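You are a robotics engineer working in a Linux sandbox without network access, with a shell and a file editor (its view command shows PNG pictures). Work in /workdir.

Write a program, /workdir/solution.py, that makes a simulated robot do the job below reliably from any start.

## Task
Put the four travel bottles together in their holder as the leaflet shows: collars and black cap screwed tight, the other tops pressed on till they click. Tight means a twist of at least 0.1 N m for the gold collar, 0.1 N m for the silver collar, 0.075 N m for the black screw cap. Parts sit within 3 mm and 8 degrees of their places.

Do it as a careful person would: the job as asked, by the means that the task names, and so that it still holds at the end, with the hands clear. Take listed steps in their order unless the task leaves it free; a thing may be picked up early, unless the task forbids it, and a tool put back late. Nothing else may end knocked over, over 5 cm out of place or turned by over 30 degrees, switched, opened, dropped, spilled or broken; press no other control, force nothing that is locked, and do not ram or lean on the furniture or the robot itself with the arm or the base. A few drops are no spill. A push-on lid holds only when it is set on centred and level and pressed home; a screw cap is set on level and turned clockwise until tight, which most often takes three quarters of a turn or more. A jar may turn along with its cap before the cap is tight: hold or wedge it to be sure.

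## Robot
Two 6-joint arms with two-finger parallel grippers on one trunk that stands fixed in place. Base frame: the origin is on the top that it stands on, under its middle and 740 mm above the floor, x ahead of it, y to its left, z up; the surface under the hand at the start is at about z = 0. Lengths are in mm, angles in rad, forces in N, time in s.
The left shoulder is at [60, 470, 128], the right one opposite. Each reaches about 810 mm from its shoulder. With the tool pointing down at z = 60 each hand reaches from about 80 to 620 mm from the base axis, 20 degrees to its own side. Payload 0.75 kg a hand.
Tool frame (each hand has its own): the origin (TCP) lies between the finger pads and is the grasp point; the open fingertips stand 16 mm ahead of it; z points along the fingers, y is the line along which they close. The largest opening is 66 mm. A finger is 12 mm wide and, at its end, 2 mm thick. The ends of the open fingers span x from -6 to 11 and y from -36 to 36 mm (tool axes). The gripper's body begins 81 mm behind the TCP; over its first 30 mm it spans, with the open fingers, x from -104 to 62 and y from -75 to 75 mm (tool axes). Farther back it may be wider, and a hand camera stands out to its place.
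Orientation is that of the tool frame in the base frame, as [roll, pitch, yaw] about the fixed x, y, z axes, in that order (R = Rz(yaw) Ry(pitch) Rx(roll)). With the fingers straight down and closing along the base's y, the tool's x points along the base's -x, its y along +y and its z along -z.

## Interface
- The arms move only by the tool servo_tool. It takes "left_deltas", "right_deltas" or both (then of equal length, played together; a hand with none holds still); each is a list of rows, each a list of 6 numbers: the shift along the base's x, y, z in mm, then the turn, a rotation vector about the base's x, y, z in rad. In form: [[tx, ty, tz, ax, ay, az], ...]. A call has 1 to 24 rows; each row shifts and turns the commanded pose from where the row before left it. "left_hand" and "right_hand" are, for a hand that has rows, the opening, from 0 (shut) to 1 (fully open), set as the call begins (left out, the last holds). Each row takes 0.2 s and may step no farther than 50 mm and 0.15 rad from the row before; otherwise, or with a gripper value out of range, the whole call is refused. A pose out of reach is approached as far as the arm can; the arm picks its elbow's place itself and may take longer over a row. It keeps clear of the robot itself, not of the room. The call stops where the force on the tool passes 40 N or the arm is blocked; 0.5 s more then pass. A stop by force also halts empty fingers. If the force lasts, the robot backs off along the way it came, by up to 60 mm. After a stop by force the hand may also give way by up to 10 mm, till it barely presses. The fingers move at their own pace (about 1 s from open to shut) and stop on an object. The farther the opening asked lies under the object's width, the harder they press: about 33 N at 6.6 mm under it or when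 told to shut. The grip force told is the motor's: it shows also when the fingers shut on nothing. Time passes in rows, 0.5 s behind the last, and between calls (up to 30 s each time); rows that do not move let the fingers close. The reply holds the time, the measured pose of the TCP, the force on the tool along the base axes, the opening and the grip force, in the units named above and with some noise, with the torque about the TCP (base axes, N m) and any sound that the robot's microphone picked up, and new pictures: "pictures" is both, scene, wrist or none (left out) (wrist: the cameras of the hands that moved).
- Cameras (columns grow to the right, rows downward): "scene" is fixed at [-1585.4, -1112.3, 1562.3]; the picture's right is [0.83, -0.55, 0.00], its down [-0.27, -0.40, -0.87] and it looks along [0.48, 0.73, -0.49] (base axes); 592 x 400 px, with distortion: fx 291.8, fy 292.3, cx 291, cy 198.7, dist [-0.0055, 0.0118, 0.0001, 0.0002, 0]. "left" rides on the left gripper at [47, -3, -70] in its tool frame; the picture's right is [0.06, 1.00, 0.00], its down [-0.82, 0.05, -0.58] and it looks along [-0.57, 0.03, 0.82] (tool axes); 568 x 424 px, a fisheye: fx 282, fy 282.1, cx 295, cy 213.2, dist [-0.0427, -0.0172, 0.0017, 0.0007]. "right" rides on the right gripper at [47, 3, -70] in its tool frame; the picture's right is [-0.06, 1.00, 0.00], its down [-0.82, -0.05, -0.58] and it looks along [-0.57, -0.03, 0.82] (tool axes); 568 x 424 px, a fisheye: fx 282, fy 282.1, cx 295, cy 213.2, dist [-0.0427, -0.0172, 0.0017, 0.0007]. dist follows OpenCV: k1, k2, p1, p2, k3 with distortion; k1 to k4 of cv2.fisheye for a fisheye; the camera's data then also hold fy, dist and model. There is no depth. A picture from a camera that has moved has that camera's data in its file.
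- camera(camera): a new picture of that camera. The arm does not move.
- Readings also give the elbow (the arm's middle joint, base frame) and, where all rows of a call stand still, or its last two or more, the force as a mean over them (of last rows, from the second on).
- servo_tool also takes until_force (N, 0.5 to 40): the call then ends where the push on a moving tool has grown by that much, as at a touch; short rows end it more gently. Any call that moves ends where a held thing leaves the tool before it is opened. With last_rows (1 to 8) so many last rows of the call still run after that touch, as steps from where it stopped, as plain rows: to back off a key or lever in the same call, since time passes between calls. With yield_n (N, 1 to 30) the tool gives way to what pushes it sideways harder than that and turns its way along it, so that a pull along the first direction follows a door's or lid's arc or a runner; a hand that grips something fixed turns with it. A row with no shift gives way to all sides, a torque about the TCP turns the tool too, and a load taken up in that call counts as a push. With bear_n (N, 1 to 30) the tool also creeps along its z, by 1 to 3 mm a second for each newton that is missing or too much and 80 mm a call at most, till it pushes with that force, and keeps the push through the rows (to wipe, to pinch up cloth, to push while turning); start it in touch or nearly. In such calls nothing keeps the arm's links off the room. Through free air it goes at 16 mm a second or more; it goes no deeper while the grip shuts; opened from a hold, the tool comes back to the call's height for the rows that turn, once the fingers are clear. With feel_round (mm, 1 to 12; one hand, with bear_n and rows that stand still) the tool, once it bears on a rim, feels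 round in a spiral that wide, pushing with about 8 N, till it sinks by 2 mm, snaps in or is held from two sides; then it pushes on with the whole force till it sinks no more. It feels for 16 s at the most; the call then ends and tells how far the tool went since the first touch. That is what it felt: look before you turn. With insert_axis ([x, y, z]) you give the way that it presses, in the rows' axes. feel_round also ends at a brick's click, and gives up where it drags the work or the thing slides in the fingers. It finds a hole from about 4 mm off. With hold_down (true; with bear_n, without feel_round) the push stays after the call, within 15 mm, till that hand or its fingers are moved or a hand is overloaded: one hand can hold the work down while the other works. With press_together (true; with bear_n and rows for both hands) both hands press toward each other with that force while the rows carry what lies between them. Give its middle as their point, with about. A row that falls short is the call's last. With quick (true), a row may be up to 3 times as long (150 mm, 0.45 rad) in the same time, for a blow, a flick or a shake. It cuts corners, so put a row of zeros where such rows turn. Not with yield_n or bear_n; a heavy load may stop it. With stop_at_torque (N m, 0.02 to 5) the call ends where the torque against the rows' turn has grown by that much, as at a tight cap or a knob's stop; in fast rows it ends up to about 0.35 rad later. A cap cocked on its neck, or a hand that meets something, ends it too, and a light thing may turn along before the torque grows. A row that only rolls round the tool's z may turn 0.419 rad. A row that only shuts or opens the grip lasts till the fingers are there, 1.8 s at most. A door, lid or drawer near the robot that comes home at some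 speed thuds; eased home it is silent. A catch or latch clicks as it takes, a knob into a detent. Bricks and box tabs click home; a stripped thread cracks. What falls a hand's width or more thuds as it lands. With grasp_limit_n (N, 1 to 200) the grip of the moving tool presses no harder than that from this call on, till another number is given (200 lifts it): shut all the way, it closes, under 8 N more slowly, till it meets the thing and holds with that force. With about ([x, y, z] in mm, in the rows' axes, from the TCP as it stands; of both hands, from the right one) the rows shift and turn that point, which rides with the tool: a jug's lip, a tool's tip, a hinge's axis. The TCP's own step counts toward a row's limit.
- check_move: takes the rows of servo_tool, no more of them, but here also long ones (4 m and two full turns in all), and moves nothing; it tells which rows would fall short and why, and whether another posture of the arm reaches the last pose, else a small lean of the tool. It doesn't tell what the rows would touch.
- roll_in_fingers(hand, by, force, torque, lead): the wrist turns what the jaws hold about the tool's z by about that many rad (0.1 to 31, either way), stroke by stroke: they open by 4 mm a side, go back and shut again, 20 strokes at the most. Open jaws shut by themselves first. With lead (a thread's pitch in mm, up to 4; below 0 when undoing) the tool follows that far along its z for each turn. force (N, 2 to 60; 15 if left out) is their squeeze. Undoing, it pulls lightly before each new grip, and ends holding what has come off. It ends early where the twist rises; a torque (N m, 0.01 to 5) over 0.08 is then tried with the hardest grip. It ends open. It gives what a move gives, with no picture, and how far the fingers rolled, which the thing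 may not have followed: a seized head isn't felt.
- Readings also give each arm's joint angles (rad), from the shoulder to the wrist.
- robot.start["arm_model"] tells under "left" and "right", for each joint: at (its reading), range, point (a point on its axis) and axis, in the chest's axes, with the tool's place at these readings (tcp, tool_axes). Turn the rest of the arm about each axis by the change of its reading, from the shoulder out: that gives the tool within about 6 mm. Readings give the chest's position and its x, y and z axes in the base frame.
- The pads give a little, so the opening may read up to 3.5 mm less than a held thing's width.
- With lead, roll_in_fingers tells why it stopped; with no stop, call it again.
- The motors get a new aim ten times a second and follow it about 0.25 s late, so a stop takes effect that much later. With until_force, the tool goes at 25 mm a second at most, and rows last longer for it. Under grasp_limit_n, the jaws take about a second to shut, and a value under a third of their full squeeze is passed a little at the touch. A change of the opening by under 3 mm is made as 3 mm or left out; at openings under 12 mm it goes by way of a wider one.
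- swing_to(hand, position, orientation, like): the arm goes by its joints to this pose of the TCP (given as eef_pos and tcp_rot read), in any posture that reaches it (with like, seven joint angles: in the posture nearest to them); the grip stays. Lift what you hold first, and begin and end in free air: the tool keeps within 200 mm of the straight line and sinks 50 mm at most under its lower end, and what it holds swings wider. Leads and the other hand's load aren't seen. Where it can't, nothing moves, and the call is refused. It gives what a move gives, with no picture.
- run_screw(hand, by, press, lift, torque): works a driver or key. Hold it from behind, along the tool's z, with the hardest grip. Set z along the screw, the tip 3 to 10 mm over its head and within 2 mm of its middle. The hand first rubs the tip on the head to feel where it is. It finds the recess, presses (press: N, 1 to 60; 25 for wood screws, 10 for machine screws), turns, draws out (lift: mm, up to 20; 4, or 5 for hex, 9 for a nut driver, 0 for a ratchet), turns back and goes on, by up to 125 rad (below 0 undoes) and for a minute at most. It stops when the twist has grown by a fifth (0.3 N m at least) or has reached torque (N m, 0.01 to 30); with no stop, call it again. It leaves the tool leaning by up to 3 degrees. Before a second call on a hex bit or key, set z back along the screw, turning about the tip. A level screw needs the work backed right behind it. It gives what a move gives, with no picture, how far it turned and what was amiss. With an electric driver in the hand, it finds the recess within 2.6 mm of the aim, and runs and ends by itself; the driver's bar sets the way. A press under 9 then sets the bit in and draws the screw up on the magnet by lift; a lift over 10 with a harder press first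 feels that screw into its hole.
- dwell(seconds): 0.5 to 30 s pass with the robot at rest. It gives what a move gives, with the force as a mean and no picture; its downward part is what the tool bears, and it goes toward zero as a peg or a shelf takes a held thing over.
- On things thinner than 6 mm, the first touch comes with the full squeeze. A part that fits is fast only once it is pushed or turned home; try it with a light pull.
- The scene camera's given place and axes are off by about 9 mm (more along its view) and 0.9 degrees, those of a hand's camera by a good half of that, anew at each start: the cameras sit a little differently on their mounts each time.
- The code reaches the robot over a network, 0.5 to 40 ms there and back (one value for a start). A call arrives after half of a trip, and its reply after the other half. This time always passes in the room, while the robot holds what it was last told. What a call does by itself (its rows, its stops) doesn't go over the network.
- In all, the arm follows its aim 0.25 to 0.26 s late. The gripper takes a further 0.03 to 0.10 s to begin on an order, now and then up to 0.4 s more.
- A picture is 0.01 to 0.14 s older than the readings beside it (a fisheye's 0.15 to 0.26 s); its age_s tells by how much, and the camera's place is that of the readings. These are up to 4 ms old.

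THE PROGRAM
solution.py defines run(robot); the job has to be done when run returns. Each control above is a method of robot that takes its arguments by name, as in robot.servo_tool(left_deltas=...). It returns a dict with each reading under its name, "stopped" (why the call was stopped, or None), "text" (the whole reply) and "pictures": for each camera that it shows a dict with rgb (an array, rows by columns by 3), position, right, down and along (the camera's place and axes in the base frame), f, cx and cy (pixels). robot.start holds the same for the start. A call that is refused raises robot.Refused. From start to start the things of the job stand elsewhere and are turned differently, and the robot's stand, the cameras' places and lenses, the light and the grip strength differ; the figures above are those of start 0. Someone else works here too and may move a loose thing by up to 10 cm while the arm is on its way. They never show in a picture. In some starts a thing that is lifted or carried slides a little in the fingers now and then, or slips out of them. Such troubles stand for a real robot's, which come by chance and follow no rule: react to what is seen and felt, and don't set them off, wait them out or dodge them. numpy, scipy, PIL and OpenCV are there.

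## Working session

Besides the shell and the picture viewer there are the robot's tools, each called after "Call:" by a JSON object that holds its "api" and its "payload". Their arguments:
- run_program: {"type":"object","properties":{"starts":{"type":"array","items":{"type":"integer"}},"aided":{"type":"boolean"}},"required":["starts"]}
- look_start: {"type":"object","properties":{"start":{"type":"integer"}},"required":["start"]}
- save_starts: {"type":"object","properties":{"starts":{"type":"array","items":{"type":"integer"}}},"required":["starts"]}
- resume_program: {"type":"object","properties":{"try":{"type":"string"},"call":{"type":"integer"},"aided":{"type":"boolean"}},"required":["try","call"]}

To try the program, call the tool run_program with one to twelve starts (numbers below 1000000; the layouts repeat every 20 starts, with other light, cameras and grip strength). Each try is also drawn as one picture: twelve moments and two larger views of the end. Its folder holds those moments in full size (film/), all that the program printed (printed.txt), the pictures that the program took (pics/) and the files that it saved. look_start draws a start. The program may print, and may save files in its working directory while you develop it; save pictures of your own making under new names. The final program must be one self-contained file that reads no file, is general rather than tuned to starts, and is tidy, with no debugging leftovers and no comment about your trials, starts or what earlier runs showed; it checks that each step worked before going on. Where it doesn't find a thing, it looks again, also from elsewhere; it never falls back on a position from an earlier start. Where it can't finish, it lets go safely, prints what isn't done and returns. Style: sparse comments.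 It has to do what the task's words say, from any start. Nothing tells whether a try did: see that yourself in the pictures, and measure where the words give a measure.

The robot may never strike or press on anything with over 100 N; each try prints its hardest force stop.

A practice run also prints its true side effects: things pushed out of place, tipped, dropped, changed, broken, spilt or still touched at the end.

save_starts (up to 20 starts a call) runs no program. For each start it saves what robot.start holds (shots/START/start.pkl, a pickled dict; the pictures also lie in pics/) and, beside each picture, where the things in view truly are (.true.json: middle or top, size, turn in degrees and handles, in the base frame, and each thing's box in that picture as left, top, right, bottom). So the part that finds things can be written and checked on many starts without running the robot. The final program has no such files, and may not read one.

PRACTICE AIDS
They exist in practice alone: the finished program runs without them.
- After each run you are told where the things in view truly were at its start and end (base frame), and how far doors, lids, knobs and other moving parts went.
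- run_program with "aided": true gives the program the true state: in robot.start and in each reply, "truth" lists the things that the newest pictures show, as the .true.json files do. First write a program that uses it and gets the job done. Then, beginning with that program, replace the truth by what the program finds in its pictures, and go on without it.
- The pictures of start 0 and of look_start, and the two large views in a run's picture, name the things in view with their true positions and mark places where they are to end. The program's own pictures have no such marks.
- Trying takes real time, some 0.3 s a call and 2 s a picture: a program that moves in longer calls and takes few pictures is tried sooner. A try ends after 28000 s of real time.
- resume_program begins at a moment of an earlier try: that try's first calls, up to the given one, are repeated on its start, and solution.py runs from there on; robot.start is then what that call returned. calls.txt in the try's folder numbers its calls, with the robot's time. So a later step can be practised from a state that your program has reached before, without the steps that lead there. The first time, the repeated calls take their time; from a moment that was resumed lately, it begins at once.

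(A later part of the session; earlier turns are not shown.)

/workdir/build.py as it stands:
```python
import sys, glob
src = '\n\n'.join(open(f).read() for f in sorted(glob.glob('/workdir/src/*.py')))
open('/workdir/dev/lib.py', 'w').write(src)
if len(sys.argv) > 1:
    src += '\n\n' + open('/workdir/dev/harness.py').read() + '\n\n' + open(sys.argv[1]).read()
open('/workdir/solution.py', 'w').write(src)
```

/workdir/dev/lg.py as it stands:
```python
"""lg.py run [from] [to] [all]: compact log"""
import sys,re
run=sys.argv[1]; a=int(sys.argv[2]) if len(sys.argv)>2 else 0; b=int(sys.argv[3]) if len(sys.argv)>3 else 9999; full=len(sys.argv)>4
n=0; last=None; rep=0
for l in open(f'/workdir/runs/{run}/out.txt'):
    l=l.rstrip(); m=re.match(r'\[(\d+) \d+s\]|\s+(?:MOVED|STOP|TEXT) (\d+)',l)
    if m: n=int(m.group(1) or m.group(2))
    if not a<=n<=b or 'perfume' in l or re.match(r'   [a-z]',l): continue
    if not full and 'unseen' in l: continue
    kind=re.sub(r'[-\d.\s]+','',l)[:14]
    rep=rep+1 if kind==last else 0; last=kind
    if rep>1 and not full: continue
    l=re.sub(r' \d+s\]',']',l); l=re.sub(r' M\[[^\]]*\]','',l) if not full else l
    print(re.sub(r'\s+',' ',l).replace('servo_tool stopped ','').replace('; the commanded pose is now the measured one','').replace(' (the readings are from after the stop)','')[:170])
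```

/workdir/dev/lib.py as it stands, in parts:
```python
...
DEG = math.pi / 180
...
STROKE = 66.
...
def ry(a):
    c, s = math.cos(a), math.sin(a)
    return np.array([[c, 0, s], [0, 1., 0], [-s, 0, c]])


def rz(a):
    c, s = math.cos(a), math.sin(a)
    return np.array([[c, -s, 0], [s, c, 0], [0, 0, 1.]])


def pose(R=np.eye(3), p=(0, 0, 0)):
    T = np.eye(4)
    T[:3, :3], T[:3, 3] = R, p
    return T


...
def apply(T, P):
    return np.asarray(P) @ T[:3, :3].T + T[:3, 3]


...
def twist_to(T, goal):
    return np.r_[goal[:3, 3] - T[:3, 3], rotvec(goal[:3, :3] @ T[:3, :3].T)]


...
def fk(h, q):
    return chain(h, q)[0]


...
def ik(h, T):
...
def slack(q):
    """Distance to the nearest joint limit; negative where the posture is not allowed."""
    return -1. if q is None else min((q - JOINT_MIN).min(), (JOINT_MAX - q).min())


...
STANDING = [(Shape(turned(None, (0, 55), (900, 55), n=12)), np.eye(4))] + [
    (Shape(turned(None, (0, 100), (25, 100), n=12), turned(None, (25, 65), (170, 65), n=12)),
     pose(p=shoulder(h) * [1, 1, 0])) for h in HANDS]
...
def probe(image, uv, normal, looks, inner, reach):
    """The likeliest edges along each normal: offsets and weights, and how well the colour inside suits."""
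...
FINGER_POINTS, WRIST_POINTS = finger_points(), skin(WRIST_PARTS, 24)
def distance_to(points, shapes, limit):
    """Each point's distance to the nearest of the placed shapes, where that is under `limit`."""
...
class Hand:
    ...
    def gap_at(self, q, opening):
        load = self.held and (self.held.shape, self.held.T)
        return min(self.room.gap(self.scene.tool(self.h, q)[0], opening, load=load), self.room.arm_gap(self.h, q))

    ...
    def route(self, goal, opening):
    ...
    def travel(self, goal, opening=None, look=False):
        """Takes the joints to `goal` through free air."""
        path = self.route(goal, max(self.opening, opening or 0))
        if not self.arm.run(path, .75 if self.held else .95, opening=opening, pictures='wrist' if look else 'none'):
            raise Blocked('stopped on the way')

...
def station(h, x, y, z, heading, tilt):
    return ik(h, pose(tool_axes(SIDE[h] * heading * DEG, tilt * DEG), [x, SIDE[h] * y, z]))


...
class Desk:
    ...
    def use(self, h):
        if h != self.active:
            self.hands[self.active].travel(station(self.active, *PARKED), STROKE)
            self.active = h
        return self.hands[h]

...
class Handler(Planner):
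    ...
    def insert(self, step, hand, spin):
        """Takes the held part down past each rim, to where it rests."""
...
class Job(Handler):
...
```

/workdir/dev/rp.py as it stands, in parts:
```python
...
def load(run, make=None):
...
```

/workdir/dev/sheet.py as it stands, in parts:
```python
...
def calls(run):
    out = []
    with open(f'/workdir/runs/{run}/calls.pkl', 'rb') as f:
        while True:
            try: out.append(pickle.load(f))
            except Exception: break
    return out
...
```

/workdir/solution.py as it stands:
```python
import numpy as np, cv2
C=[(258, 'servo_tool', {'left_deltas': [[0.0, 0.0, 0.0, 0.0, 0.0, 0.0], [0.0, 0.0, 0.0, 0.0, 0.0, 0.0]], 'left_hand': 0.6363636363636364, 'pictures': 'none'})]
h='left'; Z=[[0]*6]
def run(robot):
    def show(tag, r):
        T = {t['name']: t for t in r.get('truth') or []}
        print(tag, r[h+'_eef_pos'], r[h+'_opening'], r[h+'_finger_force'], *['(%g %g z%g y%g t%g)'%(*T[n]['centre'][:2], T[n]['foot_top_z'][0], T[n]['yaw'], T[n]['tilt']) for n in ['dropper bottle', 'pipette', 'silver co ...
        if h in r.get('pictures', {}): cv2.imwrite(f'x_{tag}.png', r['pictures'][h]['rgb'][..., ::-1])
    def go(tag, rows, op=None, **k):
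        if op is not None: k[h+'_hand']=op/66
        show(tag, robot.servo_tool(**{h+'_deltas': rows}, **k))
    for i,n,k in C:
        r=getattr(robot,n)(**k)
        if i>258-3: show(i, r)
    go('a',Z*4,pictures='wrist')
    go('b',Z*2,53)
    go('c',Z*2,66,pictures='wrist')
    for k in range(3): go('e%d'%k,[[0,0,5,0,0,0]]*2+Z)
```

```bash
cd /workdir && python - <<'EOF'
import sys; sys.path.insert(0,'dev')
from sheet import calls
import numpy as np
np.set_printoptions(precision=2,suppress=True,linewidth=200)
for run,a,b in (('021_start62',514,523),('021_start62',572,582),('021_start66',329,338)):
    print(run)
    for i,(n,k,r) in enumerate(calls(run)):
        if a<=i<=b:
            h='left' if 'left_deltas' in k else 'right'
            T={t['name']:t for t in r.get('truth') or []}
            print(i,h[0],len(k.get(h+'_deltas',[])),np.sum(k.get(h+'_deltas',[[0]*6]),0)[:3].round(1),r[h+'_eef_pos'],r[h+'_tcp_rot'],r[h+'_opening'],r[h+'_ft_force'],r[h+'_moment'],T.get('red bulb',{}).get('centre'))
EOF
python dev/lg.py 021_start66 328 400 | head -20
```

```text
021_start62
514 l 24 [ 7.7  1.2 83.7] [360.1, 105.8, 108.7] [2.862, -0.431, 0.379] 35.9 [4.3, -9.1, -0.7] [0.11, 0.05, 0.16] [368.0, 104.0, 9.0]
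515 l 10 [  0.7   0.1 -70.3] [362.3, 106.5, 48.4] [3.14, -0.529, -0.264] 35.9 [0.2, -0.4, 3.6] [0.12, 0.07, 0.04] [368.0, 104.0, 9.0]
516 l 4 [ -2.3  -2.2 -10.9] [360.9, 106.3, 37.3] [3.136, -0.52, -0.26] 35.9 [0.2, -0.7, 4.6] [0.16, 0.07, 0.04] [368.0, 104.0, 9.0]
517 l 5 [ -0.   -0.4 -18.7] [361.3, 102.9, 37.9] [3.123, -0.538, -0.27] 35.9 [-6.4, 9.9, 36.5] [0.82, 4.95, -1.76] [368.0, 104.0, 9.0]
518 l 3 [ 2.8 -4.7 33.8] [359.7, 105.3, 37.9] [3.128, -0.522, -0.262] 35.9 [0.0, -0.2, -6.9] [-0.11, -0.03, 0.01] [368.0, 104.0, 9.0]
519 l 3 [-0.6  1.1 -8.7] [359.5, 105.0, 38.9] [3.129, -0.519, -0.262] 35.9 [-5.1, 7.3, 0.1] [-0.15, -0.08, 0.01] [368.0, 104.0, 9.0]
520 l 3 [ 0.7 -0.3  0.5] [359.9, 105.0, 39.1] [3.131, -0.52, -0.265] 35.9 [-4.0, 6.1, 1.0] [0.07, 0.05, -0.02] [368.0, 104.0, 9.0]
521 l 3 [0. 0. 0.] [359.9, 105.0, 39.1] [3.131, -0.52, -0.265] 35.9 [-4.1, 6.8, 0.6] [0.1, 0.06, -0.02] [368.0, 104.0, 9.0]
522 l 6 [-2.7 -0.6 48.4] [360.6, 105.7, 78.4] [3.133, -0.524, -0.263] 35.9 [0.9, -0.6, -5.4] [-0.12, -0.06, -0.04] [368.0, 104.0, 9.0]
523 l 3 [0. 0. 0.] [360.2, 105.0, 79.3] [3.136, -0.52, -0.27] 44.1 [1.4, -1.4, -3.9] [0.07, 0.07, 0.02] [368.0, 104.0, 9.0]
021_start62
572 l 5 [  2.3   6.4 -42.8] [361.6, 106.2, 48.8] [3.129, -0.518, -0.258] 35.9 [1.0, -0.5, 5.4] [0.18, 0.06, 0.01] [368.0, 104.0, 9.0]
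573 l 4 [ -3.5  -3.5 -11.2] [361.2, 105.4, 37.7] [3.13, -0.522, -0.255] 35.9 [1.6, -0.1, 4.2] [0.12, 0.06, 0.0] [368.0, 104.0, 9.0]
574 l 5 [  1.3   1.6 -19.2] [361.2, 101.8, 39.4] [3.121, -0.547, -0.272] 35.9 [2.0, -2.2, 3.5] [0.09, 0.85, -0.36] [368.0, 104.0, 9.0]
575 l 5 [ -1.6   5.  -27.1] [361.4, 101.6, 40.1] [3.124, -0.551, -0.276] 35.9 [2.1, -2.2, 2.9] [-0.01, 0.84, -0.44] [368.0, 104.0, 9.0]
576 l 5 [ -2.3   5.2 -27.7] [361.6, 101.5, 40.9] [3.126, -0.555, -0.274] 35.9 [1.6, -2.7, 4.2] [0.04, 0.81, -0.35] [368.0, 104.0, 9.0]
577 l 6 [ -2.3   5.6 -29. ] [361.5, 101.2, 41.7] [3.128, -0.562, -0.277] 35.9 [2.1, -2.2, 3.8] [0.03, 0.85, -0.37] [368.0, 104.0, 9.0]
578 l 6 [ -1.2   7.2 -29.7] [361.6, 101.6, 39.8] [3.114, -0.548, -0.262] 35.9 [1.3, -2.0, 3.0] [0.05, 0.83, -0.36] [368.0, 104.0, 9.0]
579 l 5 [ -1.1   2.6 -25.6] [361.7, 101.1, 40.1] [3.114, -0.551, -0.265] 35.9 [1.3, -2.8, 3.2] [0.06, 0.8, -0.39] [368.0, 104.0, 9.0]
580 l 5 [ -0.7   3.5 -25.9] [361.5, 100.9, 40.5] [3.119, -0.553, -0.267] 35.9 [2.2, -2.1, 2.7] [0.11, 0.79, -0.39] [368.0, 104.0, 9.0]
581 l 3 [0. 0. 0.] [361.5, 100.9, 40.6] [3.119, -0.553, -0.267] 35.9 [1.7, -2.6, 4.5] [0.27, 0.89, -0.19] [368.0, 104.0, 9.0]
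582 l 6 [ 0.9 -1.1 46.8] [360.3, 101.0, 77.3] [3.119, -0.546, -0.263] 35.9 [-0.7, 0.1, -5.9] [-0.14, -0.06, -0.02] [368.0, 104.0, 9.0]
021_start66
329 r 15 [   3.2 -373.5  101.1] [250.6, -479.2, 262.8] [3.136, 0.011, -3.138] 66.1 [6.0, 2.1, 4.8] [0.05, -0.11, -0.07] [357.0, -68.0, 9.0]
330 r 17 [  86.5  424.5 -206.2] [332.5, -63.1, 49.9] [3.04, 0.166, -2.386] 66.1 [-4.9, -7.9, -0.3] [-0.03, 0.07, 0.01] [357.0, -68.0, 9.0]
331 r 20 [ 29.2 -14.2   7. ] [362.1, -71.3, 61.2] [3.138, 0.365, -0.777] 40.9 [0.4, 1.5, 4.2] [-0.14, 0.06, -0.03] [357.0, -68.0, 9.0]
332 r 4 [ -3.6   3.5 -11.8] [361.4, -71.0, 48.3] [3.14, 0.368, -0.773] 40.9 [1.6, 1.3, 4.7] [-0.15, 0.05, -0.01] [357.0, -68.0, 9.0]
333 r 5 [  2.2  -1.  -19.1] [362.5, -69.7, 29.8] [3.142, 0.37, -0.768] 40.9 [1.2, 1.1, 3.4] [-0.15, 0.03, -0.02] [357.0, -68.0, 9.0]
334 r 3 [0.9 0.1 4.8] [362.2, -70.2, 29.2] [3.14, 0.368, -0.768] 40.9 [0.3, 0.4, -0.3] [0.1, -0.06, -0.06] [357.0, -68.0, 9.0]
335 r 6 [0. 0. 0.] [362.3, -70.6, 28.0] [3.142, 0.368, -0.77] 27.8 [6.2, 5.6, 1.9] [-0.15, 0.02, 0.0] [357.0, -68.0, 9.0]
336 r 3 [0. 0. 0.] [361.7, -70.9, 27.9] [3.14, 0.367, -0.77] 40.9 [0.9, -0.1, 0.5] [0.13, -0.07, 0.0] [357.0, -68.0, 9.0]
337 r 6 [ 0.9  1.5 49.6] [360.8, -71.1, 67.1] [3.136, 0.373, -0.757] 40.9 [0.2, 0.7, -5.9] [0.17, -0.06, -0.04] [357.0, -68.0, 9.0]
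338 r 3 [0. 0. 0.] [361.3, -71.8, 67.2] [3.138, 0.368, -0.756] 49.0 [1.4, 2.2, -5.4] [0.02, 0.07, 0.06] [357.0, -68.0, 9.0]
[328] FAILED spray head
Traceback (most recent call last):
 File "/tmp/rl/021_start66/m.py", line 2154, in co
 try: return _co(d, st)
 ~~~^^^^^^^
 File "/tmp/rl/021_start66/m.py", line 2114, in g
 r = f(s, *a, **k)
 File "/tmp/rl/021_start66/m.py", line 2014, in carry_out
 self.fetch(step)
 ~~~~~~~~~~^^^^^^
 File "/tmp/rl/021_start66/m.py", line 1916, in fetch
 self.take(step, *self.plan(step)).rise(lift, free=False)
 ~~~~~~~~~^^^^^^
 File "/tmp/rl/021_start66/m.py", line 1583, in plan
 raise Trouble('no way to grip it')
L.Trouble: no way to grip it
[328] INJECT go on
[329] end? [0.64 0.77]
[330] end: [0.64 0.77]
[330] red bulb take right ('ends', 1) [358 -73 z9 tilt90] (357 -68 z-3 yaw-46 tilt88)
```

```bash
cd /workdir && grep -h "take.*ends" runs/01[5-9]_*/out.txt runs/02[01]_*/out.txt | cut -c1-110; awk '/^\[3[3-9][0-9] /' runs/021_start66/out.txt | grep -v unseen | cut -c1-140 | head -30; python - <<'EOF'
import sys; sys.path.insert(0,'dev')
from sheet import calls
import numpy as np
for i,(n,k,r) in enumerate(calls('021_start66')):
    if i>330 and k.get('right_hand')==0:
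        T={t['name']:t for t in r.get('truth') or []}
        print(i,r['right_eef_pos'],r['right_opening'],r['right_finger_force'],T.get('red bulb'))
EOF
```

```text
[368 596s] black screw cap take left ('ends', 1) [184 16 z11 tilt90] (192 18 z0 yaw92 tilt90)
[343 565s] black screw cap take left ('ends', 1) [241 -42 z11 tilt90] (239 -43 z0 yaw84 tilt90)
[100 217s] black screw cap take right ('ends', -1) [241 -43 z11 tilt90] (239 -43 z0 yaw84 tilt90)
[330 551s] red bulb take right ('ends', 1) [358 -73 z9 tilt90] (357 -68 z-3 yaw-46 tilt88)
[338 569s] red bulb take right ('ends', 1) [357 -73 z9 tilt90] (357 -68 z-3 yaw-45 tilt88)
[345 582s] red bulb take right ('ends', 1) [357 -73 z9 tilt90] (356 -68 z-3 yaw-45 tilt88)
[352 595s] red bulb take right ('ends', 1) [357 -73 z9 tilt90] (355 -69 z-3 yaw-44 tilt88)
[360 610s] red bulb take right ('ends', 1) [356 -74 z9 tilt90] (354 -70 z-3 yaw-44 tilt88)
[367 622s] red bulb take right ('ends', 1) [354 -74 z9 tilt90] (353 -71 z-3 yaw-43 tilt88)
[375 636s] red bulb take right ('ends', 1) [353 -75 z9 tilt90] (353 -72 z-3 yaw-42 tilt88)
[383 651s] red bulb take right ('ends', 1) [353 -76 z9 tilt90] (353 -71 z-3 yaw-41 tilt88)
[390 664s] red bulb take right ('ends', 1) [353 -76 z9 tilt90] (353 -71 z-3 yaw-41 tilt88)
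[324 551s] black screw cap take left ('ends', -1) [242 -42 z11 tilt90] (239 -43 z0 yaw84 tilt90)
[330 551s]   end: [0.64 0.77]
[330 551s] red bulb take right ('ends', 1) [358 -73 z9 tilt90] (357 -68 z-3 yaw-46 tilt88)
[337 568s] TROUBLE Trouble('missed') F[ 0  1 -6] M[ 0.17 -0.06 -0.04] op 40.9 0N
[338 569s] red bulb take right ('ends', 1) [357 -73 z9 tilt90] (357 -68 z-3 yaw-45 tilt88)
[344 581s] TROUBLE Trouble('missed') F[ 0  0 -6] M[ 0.11 -0.08  0.04] op 40.9 0N
[345 582s] red bulb take right ('ends', 1) [357 -73 z9 tilt90] (356 -68 z-3 yaw-45 tilt88)
[351 594s] TROUBLE Trouble('missed') F[ 1  1 -4] M[ 0.13 -0.1   0.03] op 40.9 0N
[352 595s] red bulb take right ('ends', 1) [357 -73 z9 tilt90] (355 -69 z-3 yaw-44 tilt88)
[359 608s] TROUBLE Trouble('missed') F[ 0  0 -6] M[ 0.11 -0.12  0.06] op 40.9 0N
[360 610s] red bulb take right ('ends', 1) [356 -74 z9 tilt90] (354 -70 z-3 yaw-44 tilt88)
[366 621s] TROUBLE Trouble('missed') F[ 1  0 -5] M[ 0.19 -0.08  0.03] op 40.9 0N
[367 622s] red bulb take right ('ends', 1) [354 -74 z9 tilt90] (353 -71 z-3 yaw-43 tilt88)
[374 635s] TROUBLE Trouble('missed') F[ 0  1 -6] M[ 0.18 -0.08  0.07] op 40.9 0N
[375 636s] red bulb take right ('ends', 1) [353 -75 z9 tilt90] (353 -72 z-3 yaw-42 tilt88)
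[382 650s] TROUBLE Trouble('missed') F[ 1  0 -5] M[ 0.2  -0.05  0.06] op 40.9 0N
[383 651s] red bulb take right ('ends', 1) [353 -76 z9 tilt90] (353 -71 z-3 yaw-41 tilt88)
[389 663s] TROUBLE Trouble('missed') F[ 1  1 -5] M[ 0.06 -0.1   0.01] op 40.9 0N
[390 664s] red bulb take right ('ends', 1) [353 -76 z9 tilt90] (353 -71 z-3 yaw-41 tilt88)
[397 678s] TROUBLE Trouble('missed') F[ 0  1 -5] M[ 0.17 -0.04  0.  ] op 40.9 0N
[398 679s] FAILED red bulb
[398 679s] INJECT go on
335 [362.3, -70.6, 28.0] 27.8 33.1 {'name': 'red bulb', 'centre': [357.0, -68.0, 9.0], 'size': [18.0, 18.0, 33.0], 'yaw': -43.0, 'tilt': 89, 'foot_top_z': [-3.0, 20.0]}
342 [362.0, -70.0, 28.1] 28.1 33.0 {'name': 'red bulb', 'centre': [356.0, -68.0, 9.0], 'size': [18.0, 18.0, 33.0], 'yaw': -43.0, 'tilt': 89, 'foot_top_z': [-3.0, 20.0]}
349 [360.4, -70.5, 28.0] 28.1 33.1 {'name': 'red bulb', 'centre': [355.0, -69.0, 9.0], 'size': [18.0, 18.0, 33.0], 'yaw': -40.0, 'tilt': 89, 'foot_top_z': [-3.0, 20.0]}
357 [360.0, -72.0, 27.2] 27.8 32.6 {'name': 'red bulb', 'centre': [354.0, -70.0, 9.0], 'size': [18.0, 18.0, 33.0], 'yaw': -42.0, 'tilt': 89, 'foot_top_z': [-3.0, 21.0]}
364 [358.3, -72.3, 27.7] 28.1 32.9 {'name': 'red bulb', 'centre': [353.0, -71.0, 9.0], 'size': [18.0, 18.0, 33.0], 'yaw': -40.0, 'tilt': 89, 'foot_top_z': [-3.0, 20.0]}
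372 [358.8, -73.6, 27.3] 28.1 32.7 {'name': 'red bulb', 'centre': [353.0, -72.0, 9.0], 'size': [18.0, 18.0, 33.0], 'yaw': -41.0, 'tilt': 89, 'foot_top_z': [-3.0, 21.0]}
380 [358.5, -73.2, 28.2] 27.8 33.0 {'name': 'red bulb', 'centre': [353.0, -71.0, 9.0], 'size': [18.0, 18.0, 33.0], 'yaw': -41.0, 'tilt': 88, 'foot_top_z': [-3.0, 21.0]}
387 [358.6, -73.0, 28.3] 27.8 33.7 {'name': 'red bulb', 'centre': [353.0, -71.0, 9.0], 'size': [18.0, 18.0, 33.0], 'yaw': -39.0, 'tilt': 89, 'foot_top_z': [-3.0, 20.0]}
395 [358.0, -73.8, 26.7] 27.8 32.9 {'name': 'red bulb', 'centre': [353.0, -72.0, 9.0], 'size': [18.0, 18.0, 33.0], 'yaw': -36.0, 'tilt': 89, 'foot_top_z': [-3.0, 20.0]}
```

```bash
cd /workdir && python - <<'EOF'
import sys; sys.path.insert(0,'dev')
from sheet import calls
import numpy as np
np.set_printoptions(precision=2,suppress=True,linewidth=200)
for i,(n,k,r) in enumerate(calls('021_start61')):
    if 426<=i<=436:
        h='left' if 'left_deltas' in k else 'right'
        print(i,h[0],len(k.get(h+'_deltas',[])),r[h+'_eef_pos'],r[h+'_tcp_rot'],r[h+'_joint angles'],[l for l in r['text'].splitlines() if 'reach' in l or 'short' in l])
EOF
python dev/lg.py 021_start61 424 437; grep -h -E "reach|short" runs/0[12]*/out.txt | cut -c1-250 | head
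```

```text
426 l 2 [295.1, 101.0, 88.0] [-3.054, -0.033, 0.78] [1.011, 0.398, 0.0, 1.494, -0.014, 1.34, -1.347] []
427 l 2 [294.7, 101.6, 87.9] [-3.051, -0.035, 0.78] [1.011, 0.398, 0.0, 1.494, -0.016, 1.346, -1.347] []
428 l 6 [295.0, 102.0, 123.4] [-3.045, -0.037, 0.778] [1.009, 0.37, 0.0, 1.417, -0.016, 1.457, -1.351] []
429 l 23 [249.5, 477.1, 260.2] [3.142, -0.002, 3.142] [-0.037, -0.552, 0.0, 1.97, -0.002, 1.726, -0.037] []
430 r 24 [154.9, -333.2, 49.0] [3.124, 0.429, -0.255] [0.595, -0.22, 0.0, 2.536, 0.335, 1.154, -2.484] ["right hand out of reach, approached as far as the arm can: row 24 (row 24: the arm would meet the robot's body; short by 3.0 mm and 0.035 rad)"]
431 r 3 [155.1, -333.1, 48.6] [3.124, 0.429, -0.253] [0.595, -0.218, 0.0, 2.536, 0.335, 1.152, -2.485] []
432 r 5 [153.3, -333.8, 77.9] [3.121, 0.433, -0.246] [0.599, -0.304, 0.0, 2.489, 0.318, 1.283, -2.443] []
433 r 5 [147.8, -334.0, 60.6] [3.124, 0.443, -0.202] [0.616, -0.258, 0.0, 2.525, 0.326, 1.22, -2.496] ["right hand out of reach, approached as far as the arm can: row 2 (row 2: the arm would meet the robot's body; short by 12.0 mm and 0.035 rad)"]
434 r 3 [147.8, -333.9, 60.6] [3.124, 0.443, -0.202] [0.616, -0.258, 0.0, 2.525, 0.326, 1.22, -2.496] []
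435 r 5 [144.3, -335.3, 88.6] [3.124, 0.456, -0.192] [0.614, -0.333, 0.0, 2.48, 0.319, 1.346, -2.466] []
436 r 6 [141.8, -334.9, 69.2] [3.128, 0.468, -0.174] [0.621, -0.281, 0.0, 2.517, 0.332, 1.271, -2.506] ["right hand out of reach, approached as far as the arm can: row 2 (row 2: the arm would meet the robot's body; short by 12.0 mm and 0.017 rad)"]
[425] stroke True 57 10.3rad med 0.14 max 0.30 [0.24 0.21 0.24 0.32 0.38] F[-4 4 -3] op 22.3 33N
[428] left FAST [ 0.2 -0.3 -0.5] (290 95 z67 yaw151 tilt0) (290 95 z8 yaw90 tilt0)
[428] end? [-0.98 -0.21]
 TEXT 430 right hand out of reach, approached as far as the arm can: row 24 (row 24: the arm would meet the robot's body; short by 3.0 mm and 0.035 rad)
[430] TROUBLE Blocked('stopped on the way') F[2 1 4] op 66.1 0N
[432] end? [-0.98 -0.21]
 TEXT 433 right hand out of reach, approached as far as the arm can: row 2 (row 2: the arm would meet the robot's body; short by 12.0 mm and 0.035 rad)
[433] TROUBLE Blocked('stopped on the way') F[ 2 -1 4] op 66.1 0N
[435] end? [-0.98 -0.21]
 TEXT 436 right hand out of reach, approached as far as the arm can: row 2 (row 2: the arm would meet the robot's body; short by 12.0 mm and 0.017 rad)
[436] TROUBLE Blocked('stopped on the way') F[2 1 5] op 66.1 0N
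[31 76s] short 0.1 F[ 1 -2  7] M[ 0.37  0.18 -0.14] op 17.6 33N
[44 97s] short 0.1 F[ 2 -3  6] M[ 0.32 -0.03  0.03] op 14.8 34N
[59 124s] short -0.5 F[2 2 5] M[-0.14  0.11  0.06] op 13.0 33N
[77 152s] short 0.3 F[-1 -1  8] M[-0.16  0.19 -0.03] op 14.8 33N
[98 185s] short 0.3 F[3 6 8] M[-0.1   0.16  0.04] op 10.4 32N
[110 207s] short 0.6 F[0 0 6] M[-0.11  0.08  0.03] op 6.8 33N
[130 241s] short 1.7 F[2 5 8] M[-0.25  0.15 -0.04] op 11.9 33N
[158 290s] short 1.4 F[2 1 8] M[-0.15  0.13  0.05] op 16.6 32N
[178 327s] short 7.2 F[3 6 8] M[-0.2   0.06  0.05] op 25.6 33N
[304 531s] short 4.2 F[ 4 -8 12] M[ 0.29 -0.14  0.08] op 13.0 33N
```

```bash
cd /workdir && cat > dev/m_probe.py <<'EOF'
def run(robot):
    import pickle
    job = Job(robot); rng = np.random.default_rng(1); out = []
    h = 'right'; hand = job.use(h); hand.travel(station(h, 330, -300, 300, 0, 0), STROKE)
    q0 = hand.arm.q
    while len(out) < 1500:
        p = [rng.uniform(0, 280), rng.uniform(-560, 200), rng.uniform(15, 130)]
        R = rz(rng.uniform(0, 6.28)) @ ry(math.pi - rng.uniform(0, 65) * DEG) @ rz(rng.uniform(0, 6.28))
        if abs(R[2, 1]) > .45: continue
        q = ik(h, pose(R, p))
        if slack(q) < .04: continue
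        g = hand.gap_at(q, 40)
        d = distance_to(np.vstack([apply(fk(h, q), WRIST_POINTS), [p]]), STANDING, 200).min()
        if g < -15 or (d > 70 and q[2] < 2.5 and rng.random() > .1): continue
        try: path = hand.route(q, 40)
        except Trouble: continue
        path = [q0] + [path[int(k)] for k in np.linspace(0, len(path) - 1, 21)[1:]]
        rows = [twist_to(fk(h, a), fk(h, b)).tolist() for a, b in zip(path, path[1:])]
        try: text = robot.check_move(right_deltas=rows)['text']
        except robot.Refused as e: text = 'REFUSED ' + str(e)
        out.append((np.array(path), text))
        if len(out) < 4: print(text[:400])
    pickle.dump(out, open('probe.pkl', 'wb'))
EOF
python build.py dev/m_probe.py
```

```text
(no output)
```

Call:
{"api": "run_program", "payload": {"starts": [1], "aided": true}}

```text
start 1: the program crashed; ended at 4 s after 1 calls; force stops 0; side effects: none; picture: runs/025_start1/film.png
truly, at the start (base frame, mm): spray bottle middle [237.0, 236.0, 37.0], turned 9.0 degrees; dropper bottle middle [324.0, 422.0, 34.0], turned 172.0 degrees; roller bottle middle [450.0, 288.0, 37.0], turned -4.0 degrees; dabber bottle middle [144.0, -2.0, 27.0], turned 150.0 degrees; spray pump middle [350.0, -153.0, 51.0], turned -90.0 degrees; pipette middle [350.0, -198.0, 49.0], turned -90.0 degrees; gold collar middle [129.0, 94.0, 7.0], turned -98.0 degrees; blue cap middle [359.0, 56.0, 17.0], turned -77.0 degrees; silver collar middle [436.0, -53.0, 7.0], turned -11.0 degrees; red bulb middle [295.0, 356.0, 9.0], turned 115.0 degrees; roller ball middle [259.0, -166.0, 7.0], turned 84.0 degrees; black screw cap middle [125.0, -336.0, 11.0], turned -167.0 degrees; glass stopper middle [350.0, -288.0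, 64.0], turned -90.0 degrees; bottle leaflet middle [603.0, -15.0, 133.0], turned -89.0 degrees; perfume box middle [670.0, -340.0, 63.0], turned -89.0 degrees
truly, at the end (base frame, mm): spray bottle middle [237.0, 236.0, 37.0], turned 9.0 degrees; dropper bottle middle [324.0, 422.0, 34.0], turned 172.0 degrees; roller bottle middle [450.0, 288.0, 37.0], turned -4.0 degrees; dabber bottle middle [144.0, -2.0, 27.0], turned 150.0 degrees; spray pump middle [350.0, -153.0, 51.0], turned -90.0 degrees; pipette middle [350.0, -198.0, 49.0], turned -90.0 degrees; gold collar middle [129.0, 94.0, 7.0], turned -98.0 degrees; blue cap middle [359.0, 56.0, 17.0], turned -77.0 degrees; silver collar middle [436.0, -53.0, 7.0], turned -11.0 degrees; red bulb middle [295.0, 356.0, 9.0], turned 115.0 degrees; roller ball middle [259.0, -166.0, 7.0], turned 84.0 degrees; black screw cap middle [125.0, -336.0, 11.0], turned -167.0 degrees; glass stopper middle [350.0, -288.0, 64.0], turned -90.0 degrees; bottle leaflet middle [603.0, -15.0, 133.0], turned -89.0 degrees; perfume box middle [670.0, -340.0, 63.0], turned -89.0 degrees
Traceback (most recent call last):
  File "solution.py", line 2113, in run
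    h = 'right'; hand = job.use(h); hand.travel(station(h, 330, -300, 300, 0, 0), STROKE)
                        ~~~~~~~^^^
  File "solution.py", line 1401, in use
    self.hands[self.active].travel(station(self.active, *PARKED), STROKE)
    ~~~~~~~~~~~~~~~~~~~~~~~~~~~~~~^^^^^^^^^^^^^^^^^^^^^^^^^^^^^^^^^^^^^^^
  File "solution.py", line 1309, in travel
    if not self.arm.run(path, .75 if self.held else .95, opening=opening, pictures='wrist' if look else 'none'):
           ~~~~~~~~~~~~^^^^^^^^^^^^^^^^^^^^^^^^^^^^^^^^^^^^^^^^^^^^^^^^^^^^^^^^^^^^^^^^^^^^^^^^^^^^^^^^^^^^^^^^
  File "solution.py", line 1175, in run
    return self.follow(np.array([np.interp(at, way, column) for column in postures.T]).T, **options)
           ~~~~~~~~~~~^^^^^^^^^^^^^^^^^^^^^^^^^^^^^^^^^^^^^^^^^^^^^^^^^^^^^^^^^^^^^^^^^^^^^^^^^^^^^^
  File "solution.py", line 2084, in _f
    print(REC.n, s.h[0], len(path), int(free), 'mv', ((path[-1]-q0)*1e3).round().astype(int), 'err', ((s.q-path[-1])*1e3).round().astype(int), 'mm', twist_to(fk(s.h,path[-1]),fk(s.h,s.q))[:3].round(1), 'lead', (s.lead*1e3).round().astype(int), 'play', (s.play*1e3).round(1), file=REC.ctl)
          ^^^^^
AttributeError: 'NoneType' object has no attribute 'n'
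```

```bash
cd /workdir && (cat dev/lib.py; echo; echo; cat dev/m_probe.py) > solution.py && tail -3 solution.py
```

```text
        out.append((np.array(path), text))
        if len(out) < 4: print(text[:400])
    pickle.dump(out, open('probe.pkl', 'wb'))
```

Call:
{"api": "run_program", "payload": {"starts": [1], "aided": true}}

```text
start 1: the program ran to its end; ended at 209 s after 1502 calls; force stops 0; side effects: none; picture: runs/026_start1/film.png
truly, at the start (base frame, mm): spray bottle middle [237.0, 236.0, 37.0], turned 9.0 degrees; dropper bottle middle [324.0, 422.0, 34.0], turned 172.0 degrees; roller bottle middle [450.0, 288.0, 37.0], turned -4.0 degrees; dabber bottle middle [144.0, -2.0, 27.0], turned 150.0 degrees; spray pump middle [350.0, -153.0, 51.0], turned -90.0 degrees; pipette middle [350.0, -198.0, 49.0], turned -90.0 degrees; gold collar middle [129.0, 94.0, 7.0], turned -98.0 degrees; blue cap middle [359.0, 56.0, 17.0], turned -77.0 degrees; silver collar middle [436.0, -53.0, 7.0], turned -11.0 degrees; red bulb middle [295.0, 356.0, 9.0], turned 115.0 degrees; roller ball middle [259.0, -166.0, 7.0], turned 84.0 degrees; black screw cap middle [125.0, -336.0, 11.0], turned -167.0 degrees; glass stopper middle [350.0, -288.0, 64.0], turned -90.0 degrees; bottle leaflet middle [603.0, -15.0, 133.0], turned -89.0 degrees; perfume box middle [670.0, -340.0, 63.0], turned -89.0 degrees
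truly, at the end (base frame, mm): spray bottle middle [237.0, 236.0, 37.0], turned 9.0 degrees; dropper bottle middle [324.0, 422.0, 34.0], turned 172.0 degrees; roller bottle middle [450.0, 288.0, 37.0], turned -4.0 degrees; dabber bottle middle [144.0, -2.0, 27.0], turned 150.0 degrees; spray pump middle [350.0, -153.0, 51.0], turned -90.0 degrees; pipette middle [350.0, -198.0, 49.0], turned -90.0 degrees; gold collar middle [129.0, 94.0, 7.0], turned -98.0 degrees; blue cap middle [359.0, 56.0, 17.0], turned -77.0 degrees; silver collar middle [436.0, -53.0, 7.0], turned -11.0 degrees; red bulb middle [295.0, 356.0, 9.0], turned 115.0 degrees; roller ball middle [259.0, -166.0, 7.0], turned 84.0 degrees; black screw cap middle [125.0, -336.0, 11.0], turned -167.0 degrees; glass stopper middle [350.0, -288.0, 64.0], turned -90.0 degrees; perfume box middle [670.0, -340.0, 63.0], turned -89.0 degrees; perfume box middle [670.0, -418.0, 63.0], turned -92.0 degrees; bottle leaflet middle [603.0, -15.0, 133.0], turned -89.0 degrees
every row is in reach
every row is in reach
every row is in reach
```

```bash
cd /workdir && python build.py && python - <<'EOF'
import pickle,re,collections
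o=pickle.load(open('runs/026_start1/probe.pkl','rb'))
c=collections.Counter(re.sub(r'[-\d.]+','N',t)[:150] for _,t in o)
for k,v in c.most_common(12): print(v,repr(k))
print([t for _,t in o if 'body' in t][:3])
EOF
```

```text
1317 'every row is in reach'
72 "right hand would fall short: row N (row N: the arm would meet the robot's body; short by N mm and N rad; no clear posture reaches the last pose from h"
64 "right hand would fall short: row N, N (row N: the arm would meet the robot's body; short by N mm and N rad; no clear posture reaches the last pose fro"
35 "right hand would fall short: row N, N, N (row N: the arm would meet the robot's body; short by N mm and N rad; no clear posture reaches the last pose "
7 "right hand would fall short: row N, N, N, N (row N: the arm would meet the robot's body; short by N mm and N rad; no clear posture reaches the last po"
3 "right hand would fall short: row N, N, N, N, N (row N: the arm would meet the robot's body; short by N mm and N rad; no clear posture reaches the last"
1 "right hand would fall short: row N (row N: the arm would meet the robot's body; short by N mm and N rad; another posture of the arm reaches the last p"
1 "right hand would fall short: row N, N, N, N, N, N (row N: the arm would meet the robot's body; short by N mm and N rad; no clear posture reaches the l"
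["right hand would fall short: row 20 (row 20: the arm would meet the robot's body; short by 10.0 mm and 0.035 rad; no clear posture reaches the last pose from here; it does with the tool turned by [-0.349, -0.297, 0.262] rad about the base axes)", "right hand would fall short: row 20 (row 20: the arm would meet the robot's body; short by 12.0 mm and 0.105 rad; no clear posture reaches the last pose from here; it does with the tool turned by [-0.436, -0.122, 0.262] rad about the base axes)", "right hand would fall short: row 20 (row 20: the arm would meet the robot's body; short by 5.0 mm and 0.035 rad; no clear posture reaches the last pose from here; it does with the tool turned by [-0.157, 0.175, -0.122] rad about the base axes)"]
```

```bash
cd /workdir && cat > /tmp/p.py <<'EOF'
import sys,pickle,re; sys.path.insert(0,'/workdir/dev')
from lib import *
np.set_printoptions(precision=2,suppress=True,linewidth=200)
o=pickle.load(open('/workdir/runs/026_start1/probe.pkl','rb'))
S=[]
for path,t in o:
    m=re.search(r'short: row ([\d, ]+) \(',t)
    bad=[int(x) for x in m.group(1).split(',')] if m else []
    first=bad[0] if bad else 99
    for i in range(8,21):
        if i<=first: S.append((path[i],i==first))
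h='right'
def gaps(q):
    T=fk(h,q); f=FINGER_POINTS+[0,33,0]; P=np.vstack([f,f*[1,-1,1],WRIST_POINTS]); W=apply(T,P)
    d=[distance_to(W,[s],200) for s in (STANDING[0],STANDING[2])]
    return [x.min() for x in d],[P[x.argmin()] for x in d],[W[x.argmin()] for x in d]
R=[(q,b,*gaps(q)) for q,b in S]
pickle.dump(S,open('/tmp/S.pkl','wb'))
for k,name in enumerate(('trunk','base')):
    print(name)
    for lo in range(-20,80,8):
        s=[r for r in R if lo<=r[2][k]<lo+8 and r[2][1-k]>r[2][k]]
        print(lo,len(s),sum(r[1] for r in s))
for r in R:
    if r[1] and min(r[2])>10: k=np.argmin(r[2]); print(k,np.round(r[2]),r[3][k].round(),r[4][k].round(),fk(h,r[0])[:3,3].round(),r[0])
EOF
python /tmp/p.py | head -90
```

```text
trunk
-20 4 0
-12 32 0
-4 98 2
4 127 1
12 176 0
20 234 0
28 300 0
36 312 0
44 362 0
52 391 0
60 426 0
68 368 0
76 396 0
base
-20 12 6
-12 51 15
-4 94 24
4 151 34
12 234 43
20 298 33
28 366 17
36 411 6
44 468 1
52 540 0
60 576 0
68 568 0
76 613 0
1 [200.  24.] [10. 33. 16.] [ 177. -440.   49.] [ 189. -405.   56.] [ 0.39 -0.15  2.46  0.06  1.32 -2.28]
1 [183.  26.] [-11.  75. -80.] [  91. -386.  119.] [ 175. -348.   57.] [ 1.52 -0.26  2.65 -0.62  1.19 -0.82]
1 [200.  28.] [ 2. 36. 16.] [ 168. -414.   53.] [ 197. -409.   79.] [ 1.12 -0.22  2.55 -0.51  1.4   0.14]
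1 [200.  18.] [ -11.  -75. -112.] [ 120. -413.  110.] [ 183. -310.   49.] [ 0.59 -0.6   2.85  0.66  0.56  0.94]
1 [200.  22.] [ -30.   75. -112.] [ 125. -411.  142.] [ 191. -345.   41.] [ 0.73 -0.46  2.69  0.04  0.79 -2.  ]
1 [168.  17.] [-30. -75. -80.] [  49. -390.  117.] [ 106. -318.   51.] [ 1.9  -0.31  2.66 -0.54  1.13  2.8 ]
1 [200.  21.] [ 19.  53. -27.] [ 144. -446.  101.] [ 167. -393.   77.] [-0.09 -0.07  2.52  0.45  1.51 -2.25]
1 [200.  18.] [ -6. -36.  16.] [ 175. -458.   43.] [ 192. -434.   70.] [-0.27 -0.11  2.49  0.36  1.45 -0.11]
1 [115.  15.] [-6. 36. 16.] [  59. -358.   37.] [  83. -341.   63.] [ 1.86  0.    2.44 -0.3   1.49  0.19]
1 [200.  28.] [-16. -50. -18.] [ 178. -425.   51.] [ 200. -375.   46.] [ 0.05 -0.17  2.57  0.5   1.17  0.6 ]
1 [200.  21.] [10. 33. 16.] [ 160. -407.   42.] [ 177. -429.   67.] [ 0.64 -0.21  2.51 -0.19  1.39  0.69]
1 [200.  40.] [ 10. -33.  16.] [ 172. -481.   65.] [ 207. -496.   64.] [ 0.1  -0.04  2.39 -0.2   1.45  1.99]
1 [200.  26.] [10. 33. 16.] [ 154. -390.   51.] [ 161. -354.   63.] [ 0.56 -0.13  2.44  0.23  1.36 -2.44]
1 [158.  13.] [ 12. -39.   8.] [  48. -360.   38.] [  24. -328.   48.] [ 1.32 -0.17  2.56  0.38  1.24  0.03]
1 [200.  19.] [ 19.  53. -27.] [ 170. -435.   44.] [ 206. -386.   29.] [ 0.1  -0.34  2.71  0.46  0.89 -2.25]
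1 [200.  20.] [-19. -53. -27.] [ 162. -527.   40.] [ 224. -522.   30.] [-0.99 -0.06  2.62  0.64  1.13  0.61]
1 [185.  11.] [ 26. -75. -80.] [  63. -397.  181.] [  49. -344.   82.] [ 1.79 -0.47  2.56 -0.09  1.32  1.14]
1 [200.  37.] [ 10. -36.  16.] [ 160. -490.   88.] [ 191. -466.   96.] [-0.25 -0.08  2.36  0.19  1.64  0.06]
1 [172.  22.] [ 26. -75. -96.] [  37. -385.  139.] [  43. -302.   46.] [ 1.84 -0.44  2.66 -0.18  0.93  1.53]
1 [200.  16.] [ 45. -75. -80.] [ 109. -532.  176.] [ 184. -490.   94.] [-0.84 -0.23  2.52  0.41  1.54  0.31]
1 [107.  33.] [-6. 36. 16.] [  35. -361.   58.] [  71. -355.   71.] [1.44 0.19 2.33 0.02 1.69 0.02]
1 [200.  14.] [  62.   28. -150.] [ 124. -425.  167.] [ 229. -468.   48.] [ 0.6  -0.48  2.77 -0.61  0.95  0.38]
1 [200.  16.] [ 10. -36.  16.] [ 158. -523.   41.] [ 192. -503.   51.] [-0.51  0.22  2.32  0.18  1.58 -0.19]
1 [141.  30.] [ 10. -33.  16.] [  27. -362.   55.] [  46. -329.   58.] [ 1.69 -0.18  2.47 -0.01  1.32  2.  ]
1 [190.  19.] [ -30.  -75. -112.] [  57. -388.  115.] [ 110. -282.   45.] [ 1.59 -0.57  2.81 -0.47  0.62  2.67]
1 [173.  13.] [ 45.  75. -80.] [  21. -404.  151.] [  42. -319.   71.] [ 1.69 -0.57  2.64 -0.    1.08 -0.67]
1 [200.  14.] [-104.   -9. -150.] [ 115. -413.  101.] [ 267. -326.   50.] [ 0.87 -0.41  2.83 -1.27  0.35 -1.87]
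1 [200.  11.] [-6. 36. 16.] [ 164. -506.   36.] [ 192. -501.   63.] [-0.87  0.01  2.49  0.42  1.47  2.65]
1 [200.  25.] [ -6. -36.  16.] [ 122. -366.   49.] [  98. -339.   65.] [ 1.13 -0.34  2.55  0.11  1.26  0.35]
1 [189.  24.] [ 2. 36. 16.] [ 150. -390.   49.] [ 183. -385.   69.] [ 1.1   0.14  2.35 -0.36  1.6   0.18]
1 [200.  17.] [-8. 39.  8.] [ 150. -398.   42.] [ 187. -381.   41.] [ 1.03 -0.08  2.5  -0.33  1.25 -0.95]
1 [200.  34.] [10. 33. 16.] [ 154. -390.   59.] [ 166. -354.   66.] [ 0.66 -0.18  2.43  0.14  1.33 -2.03]
1 [200.  16.] [-104.   28.  -81.] [ 139. -488.  186.] [ 148. -401.   84.] [ 0.25 -0.23  2.51  0.23  1.51  2.74]
1 [200.  31.] [ 45. -75. -80.] [ 102. -555.  176.] [ 166. -548.   76.] [-0.75 -0.33  2.51  0.08  1.36  0.51]
1 [200.  19.] [-12.  43.  -3.] [ 176. -450.   42.] [ 218. -435.   39.] [-0.15 -0.32  2.64  0.35  1.02 -2.52]
1 [200.  37.] [12. 39.  8.] [ 160. -497.   74.] [ 200. -504.   66.] [-0.62 -0.13  2.46  0.27  1.4  -1.84]
1 [139.  26.] [-16. -50. -18.] [  85. -382.  117.] [ 115. -349.   85.] [ 1.68 -0.17  2.48 -0.35  1.5   2.5 ]
1 [200.  11.] [-80.   9. -81.] [  85. -402.  181.] [ 140. -392.   81.] [ 0.95 -0.43  2.56 -0.1   1.39 -2.61]
1 [200.  18.] [10. 33. 16.] [ 170. -438.   43.] [ 207. -443.   45.] [ 0.22 -0.15  2.48 -0.03  1.23 -0.87]
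1 [179.  16.] [ -30.  -75. -112.] [  40. -391.  164.] [  27. -311.   53.] [ 1.86 -0.48  2.65 -0.09  0.97  2.03]
1 [143.  33.] [ -6. -36.  16.] [  51. -347.   58.] [  28. -331.   85.] [ 1.27 -0.17  2.46  0.37  1.49 -0.14]
1 [149.  33.] [ 45.  75. -80.] [  35. -374.  166.] [  86. -326.   71.] [ 1.95 -0.1   2.48 -0.41  1.44 -0.53]
1 [200.  11.] [-8. 39.  8.] [ 141. -546.   35.] [ 176. -565.   39.] [-0.97 -0.31  2.62  0.25  1.06 -2.47]
1 [200.  21.] [-24. -59. -46.] [ 147. -385.   45.] [ 199. -333.   18.] [ 0.59 -0.4   2.79  0.37  0.53  1.55]
1 [200.  21.] [-30.  75. -80.] [  93. -392.  149.] [ 137. -332.   63.] [ 1.05 -0.46  2.6   0.01  1.08 -1.84]
1 [200.  10.] [14. 43. -3.] [ 167. -446.   34.] [ 197. -481.   28.] [ 0.05 -0.33  2.67 -0.1   1.01 -0.3 ]
1 [200.  17.] [ 66. -22. -64.] [ 140. -460.  159.] [ 184. -435.   79.] [-0.09 -0.38  2.55  0.24  1.36  0.05]
1 [187.  20.] [-6. 33. 16.] [ 144. -387.   45.] [ 162. -355.   53.] [ 1.19 -0.3   2.57 -0.29  1.17 -1.36]
1 [200.  39.] [10. 33. 16.] [ 162. -424.   64.] [ 188. -396.   68.] [ 0.06  0.23  2.31  0.34  1.66 -2.55]
1 [200.  14.] [ -6. -36.  16.] [ 145. -396.   36.] [ 141. -363.   58.] [ 0.5  -0.17  2.52  0.28  1.34  0.06]
1 [200.  19.] [ 45. -75. -80.] [ 138. -441.  133.] [ 188. -374.   49.] [ 0.72 -0.45  2.65 -0.07  0.98  0.82]
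1 [200.  18.] [ -30.  -75. -112.] [ 121. -415.  154.] [ 205. -394.   47.] [ 0.88 -0.4   2.67 -0.39  1.    2.38]
1 [200.  11.] [ -6. -36.  16.] [ 118. -422.   89.] [ 156. -417.   82.] [ 0.85  0.07  2.4  -0.19  1.67  2.64]
1 [200.  35.] [10. 33. 16.] [ 128. -561.   60.] [ 166. -559.   60.] [-0.73 -0.02  2.39  0.02  1.46 -2.21]
1 [189.  15.] [ -6. -33.  16.] [  88. -373.   40.] [  85. -336.   43.] [0.94 0.2  2.38 0.3  1.5  0.58]
1 [200.  20.] [  2. -36.  16.] [ 157. -407.   45.] [ 195. -401.   48.] [ 0.75 -0.01  2.41 -0.21  1.36  2.36]
1 [184.  21.] [-30.  75. -96.] [ 107. -361.   37.] [ 220. -308.   22.] [ 1.49 -0.09  2.82 -1.35  0.84  0.05]
1 [149.  24.] [10. 33. 16.] [ 105. -371.   49.] [  76. -348.   54.] [ 1.48 -0.11  2.48 -0.02  1.38 -2.41]
1 [200.  25.] [ 26.  60. -56.] [ 148. -380.   49.] [ 155. -297.   29.] [ 0.53 -0.33  2.78  0.82  0.77 -2.61]
1 [168.  24.] [  1. -43.  -3.] [  26. -350.   48.] [  14. -308.   42.] [ 1.9  -0.37  2.62 -0.05  0.96  1.62]
1 [200.  47.] [-22.  57. -36.] [ 168. -502.  129.] [ 197. -538.   75.] [-0.41 -0.26  2.45 -0.03  1.33 -1.61]
1 [178.  14.] [-30.  75. -80.] [  64. -393.  123.] [  67. -316.   40.] [ 1.59 -0.44  2.68 -0.06  0.94 -1.91]Exception ignored on flushing sys.stdout:
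BrokenPipeError: [Errno 32] Broken pipe
```

```bash
cd /workdir && cat > /tmp/p2.py <<'EOF'
import sys,pickle,re; sys.path.insert(0,'/workdir/dev')
from lib import *
from scipy.optimize import minimize
np.set_printoptions(precision=1,suppress=True,linewidth=200)
S=pickle.load(open('/tmp/S.pkl','rb')); h='right'
T=np.array([fk(h,q) for q,b in S]); y=np.array([b for q,b in S]); Q=np.array([q for q,b in S])
keep=np.hypot(T[:,0,3],T[:,1,3])>150; keep&=np.hypot(T[:,0,3]-60,T[:,1,3]+470)<330
T,y,Q=T[keep],y[keep],Q[keep]; print(len(y),y.sum())
def gap(x):
    zlo,zhi=x[:2]; sp=x[2:].reshape(-1,3)
    P=T[:,None,:3,3]+T[:,None,:3,0]*sp[None,:,0,None]+T[:,None,:3,2]*sp[None,:,1,None]-[60,-470,0]
    d=np.sqrt(P[...,0]**2+P[...,1]**2+(P[...,2]-np.clip(P[...,2],zlo,zhi))**2)-sp[:,2]
    return d.min(1)
def loss(x,s): return np.logaddexp(0,np.where(y,1,-1)*gap(x)/s).sum()
for x in ([0,60,0,0,130],[0,60,0,0,130,0,-100,160],[0,60,0,0,130,0,-60,150,-50,-110,130,0,-120,150,50,-80,120]):
    x=np.array(x,float)
    for s in (8,4,2): x=minimize(loss,x,args=(s,),method='BFGS').x
    g=gap(x); print(x,'errors',((g<0)!=y).sum(),'worst bad',np.sort(g[y])[-5:],'lost ok at that margin',((g<np.sort(g[y])[-2])&~y).sum())
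EOF
python /tmp/p2.py
```

```text
12018 180
[  0.   -0.8  -3.5 -54.2 195.9] errors 124 worst bad [16.3 17.8 17.8 25.8 38.8] lost ok at that margin 626
[  0.   -0.8  -0.8 -26.2 126.8  -3.5 -54.2 195.9] errors 124 worst bad [16.3 17.8 17.8 25.8 38.8] lost ok at that margin 626
[   0.    -1.7    1.9  -21.4  108.4   -2.6  -51.6  194.6 -106.1 -105.9  132.7    0.1 -120.3  152.6   46.3  -80.3  116.2] errors 114 worst bad [14.2 16.  16.  17.2 17.6] lost ok at that margin 379
```

```bash
cd /workdir && cat >> /tmp/p2.py <<'EOF'
EOF
cat > /tmp/p3.py <<'EOF'
import sys,pickle,re; sys.path.insert(0,'/workdir/dev')
from lib import *
from scipy.optimize import minimize
np.set_printoptions(precision=1,suppress=True,linewidth=200)
S=pickle.load(open('/tmp/S.pkl','rb')); h='right'
T=np.array([fk(h,q) for q,b in S]); y=np.array([b for q,b in S]); Q=np.array([q for q,b in S])
keep=np.hypot(T[:,0,3],T[:,1,3])>150; keep&=np.hypot(T[:,0,3]-60,T[:,1,3]+470)<260; keep&=T[:,2,3]<200
T,y,Q=T[keep],y[keep],Q[keep]; print(len(y),y.sum())
im=np.full((900,1300,3),255,np.uint8)
for k,zt in enumerate((0,-50,-100)):
    P=T[:,:3,3]+zt*T[:,:3,2]-[60,-470,0]
    for b in (False,True):
        for p in P[y==b]:
            cv2.circle(im,(int(k*430+np.hypot(*p[:2])*1.4),int(440-p[2]*1.4)),2,(0,0,255) if b else (200,200,200),-1)
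            if p[2]<130: cv2.circle(im,(int(k*430+100+p[0]*1.1),int(690-p[1]*.9)),2,(0,0,255) if b else (200,200,200),-1)
    cv2.circle(im,(k*430+100,690),4,(0,0,0),-1)
cv2.imwrite('/tmp/o.png',im)
EOF
rm -f /tmp/o.png; python /tmp/p3.py
```

```text
6356 180
```

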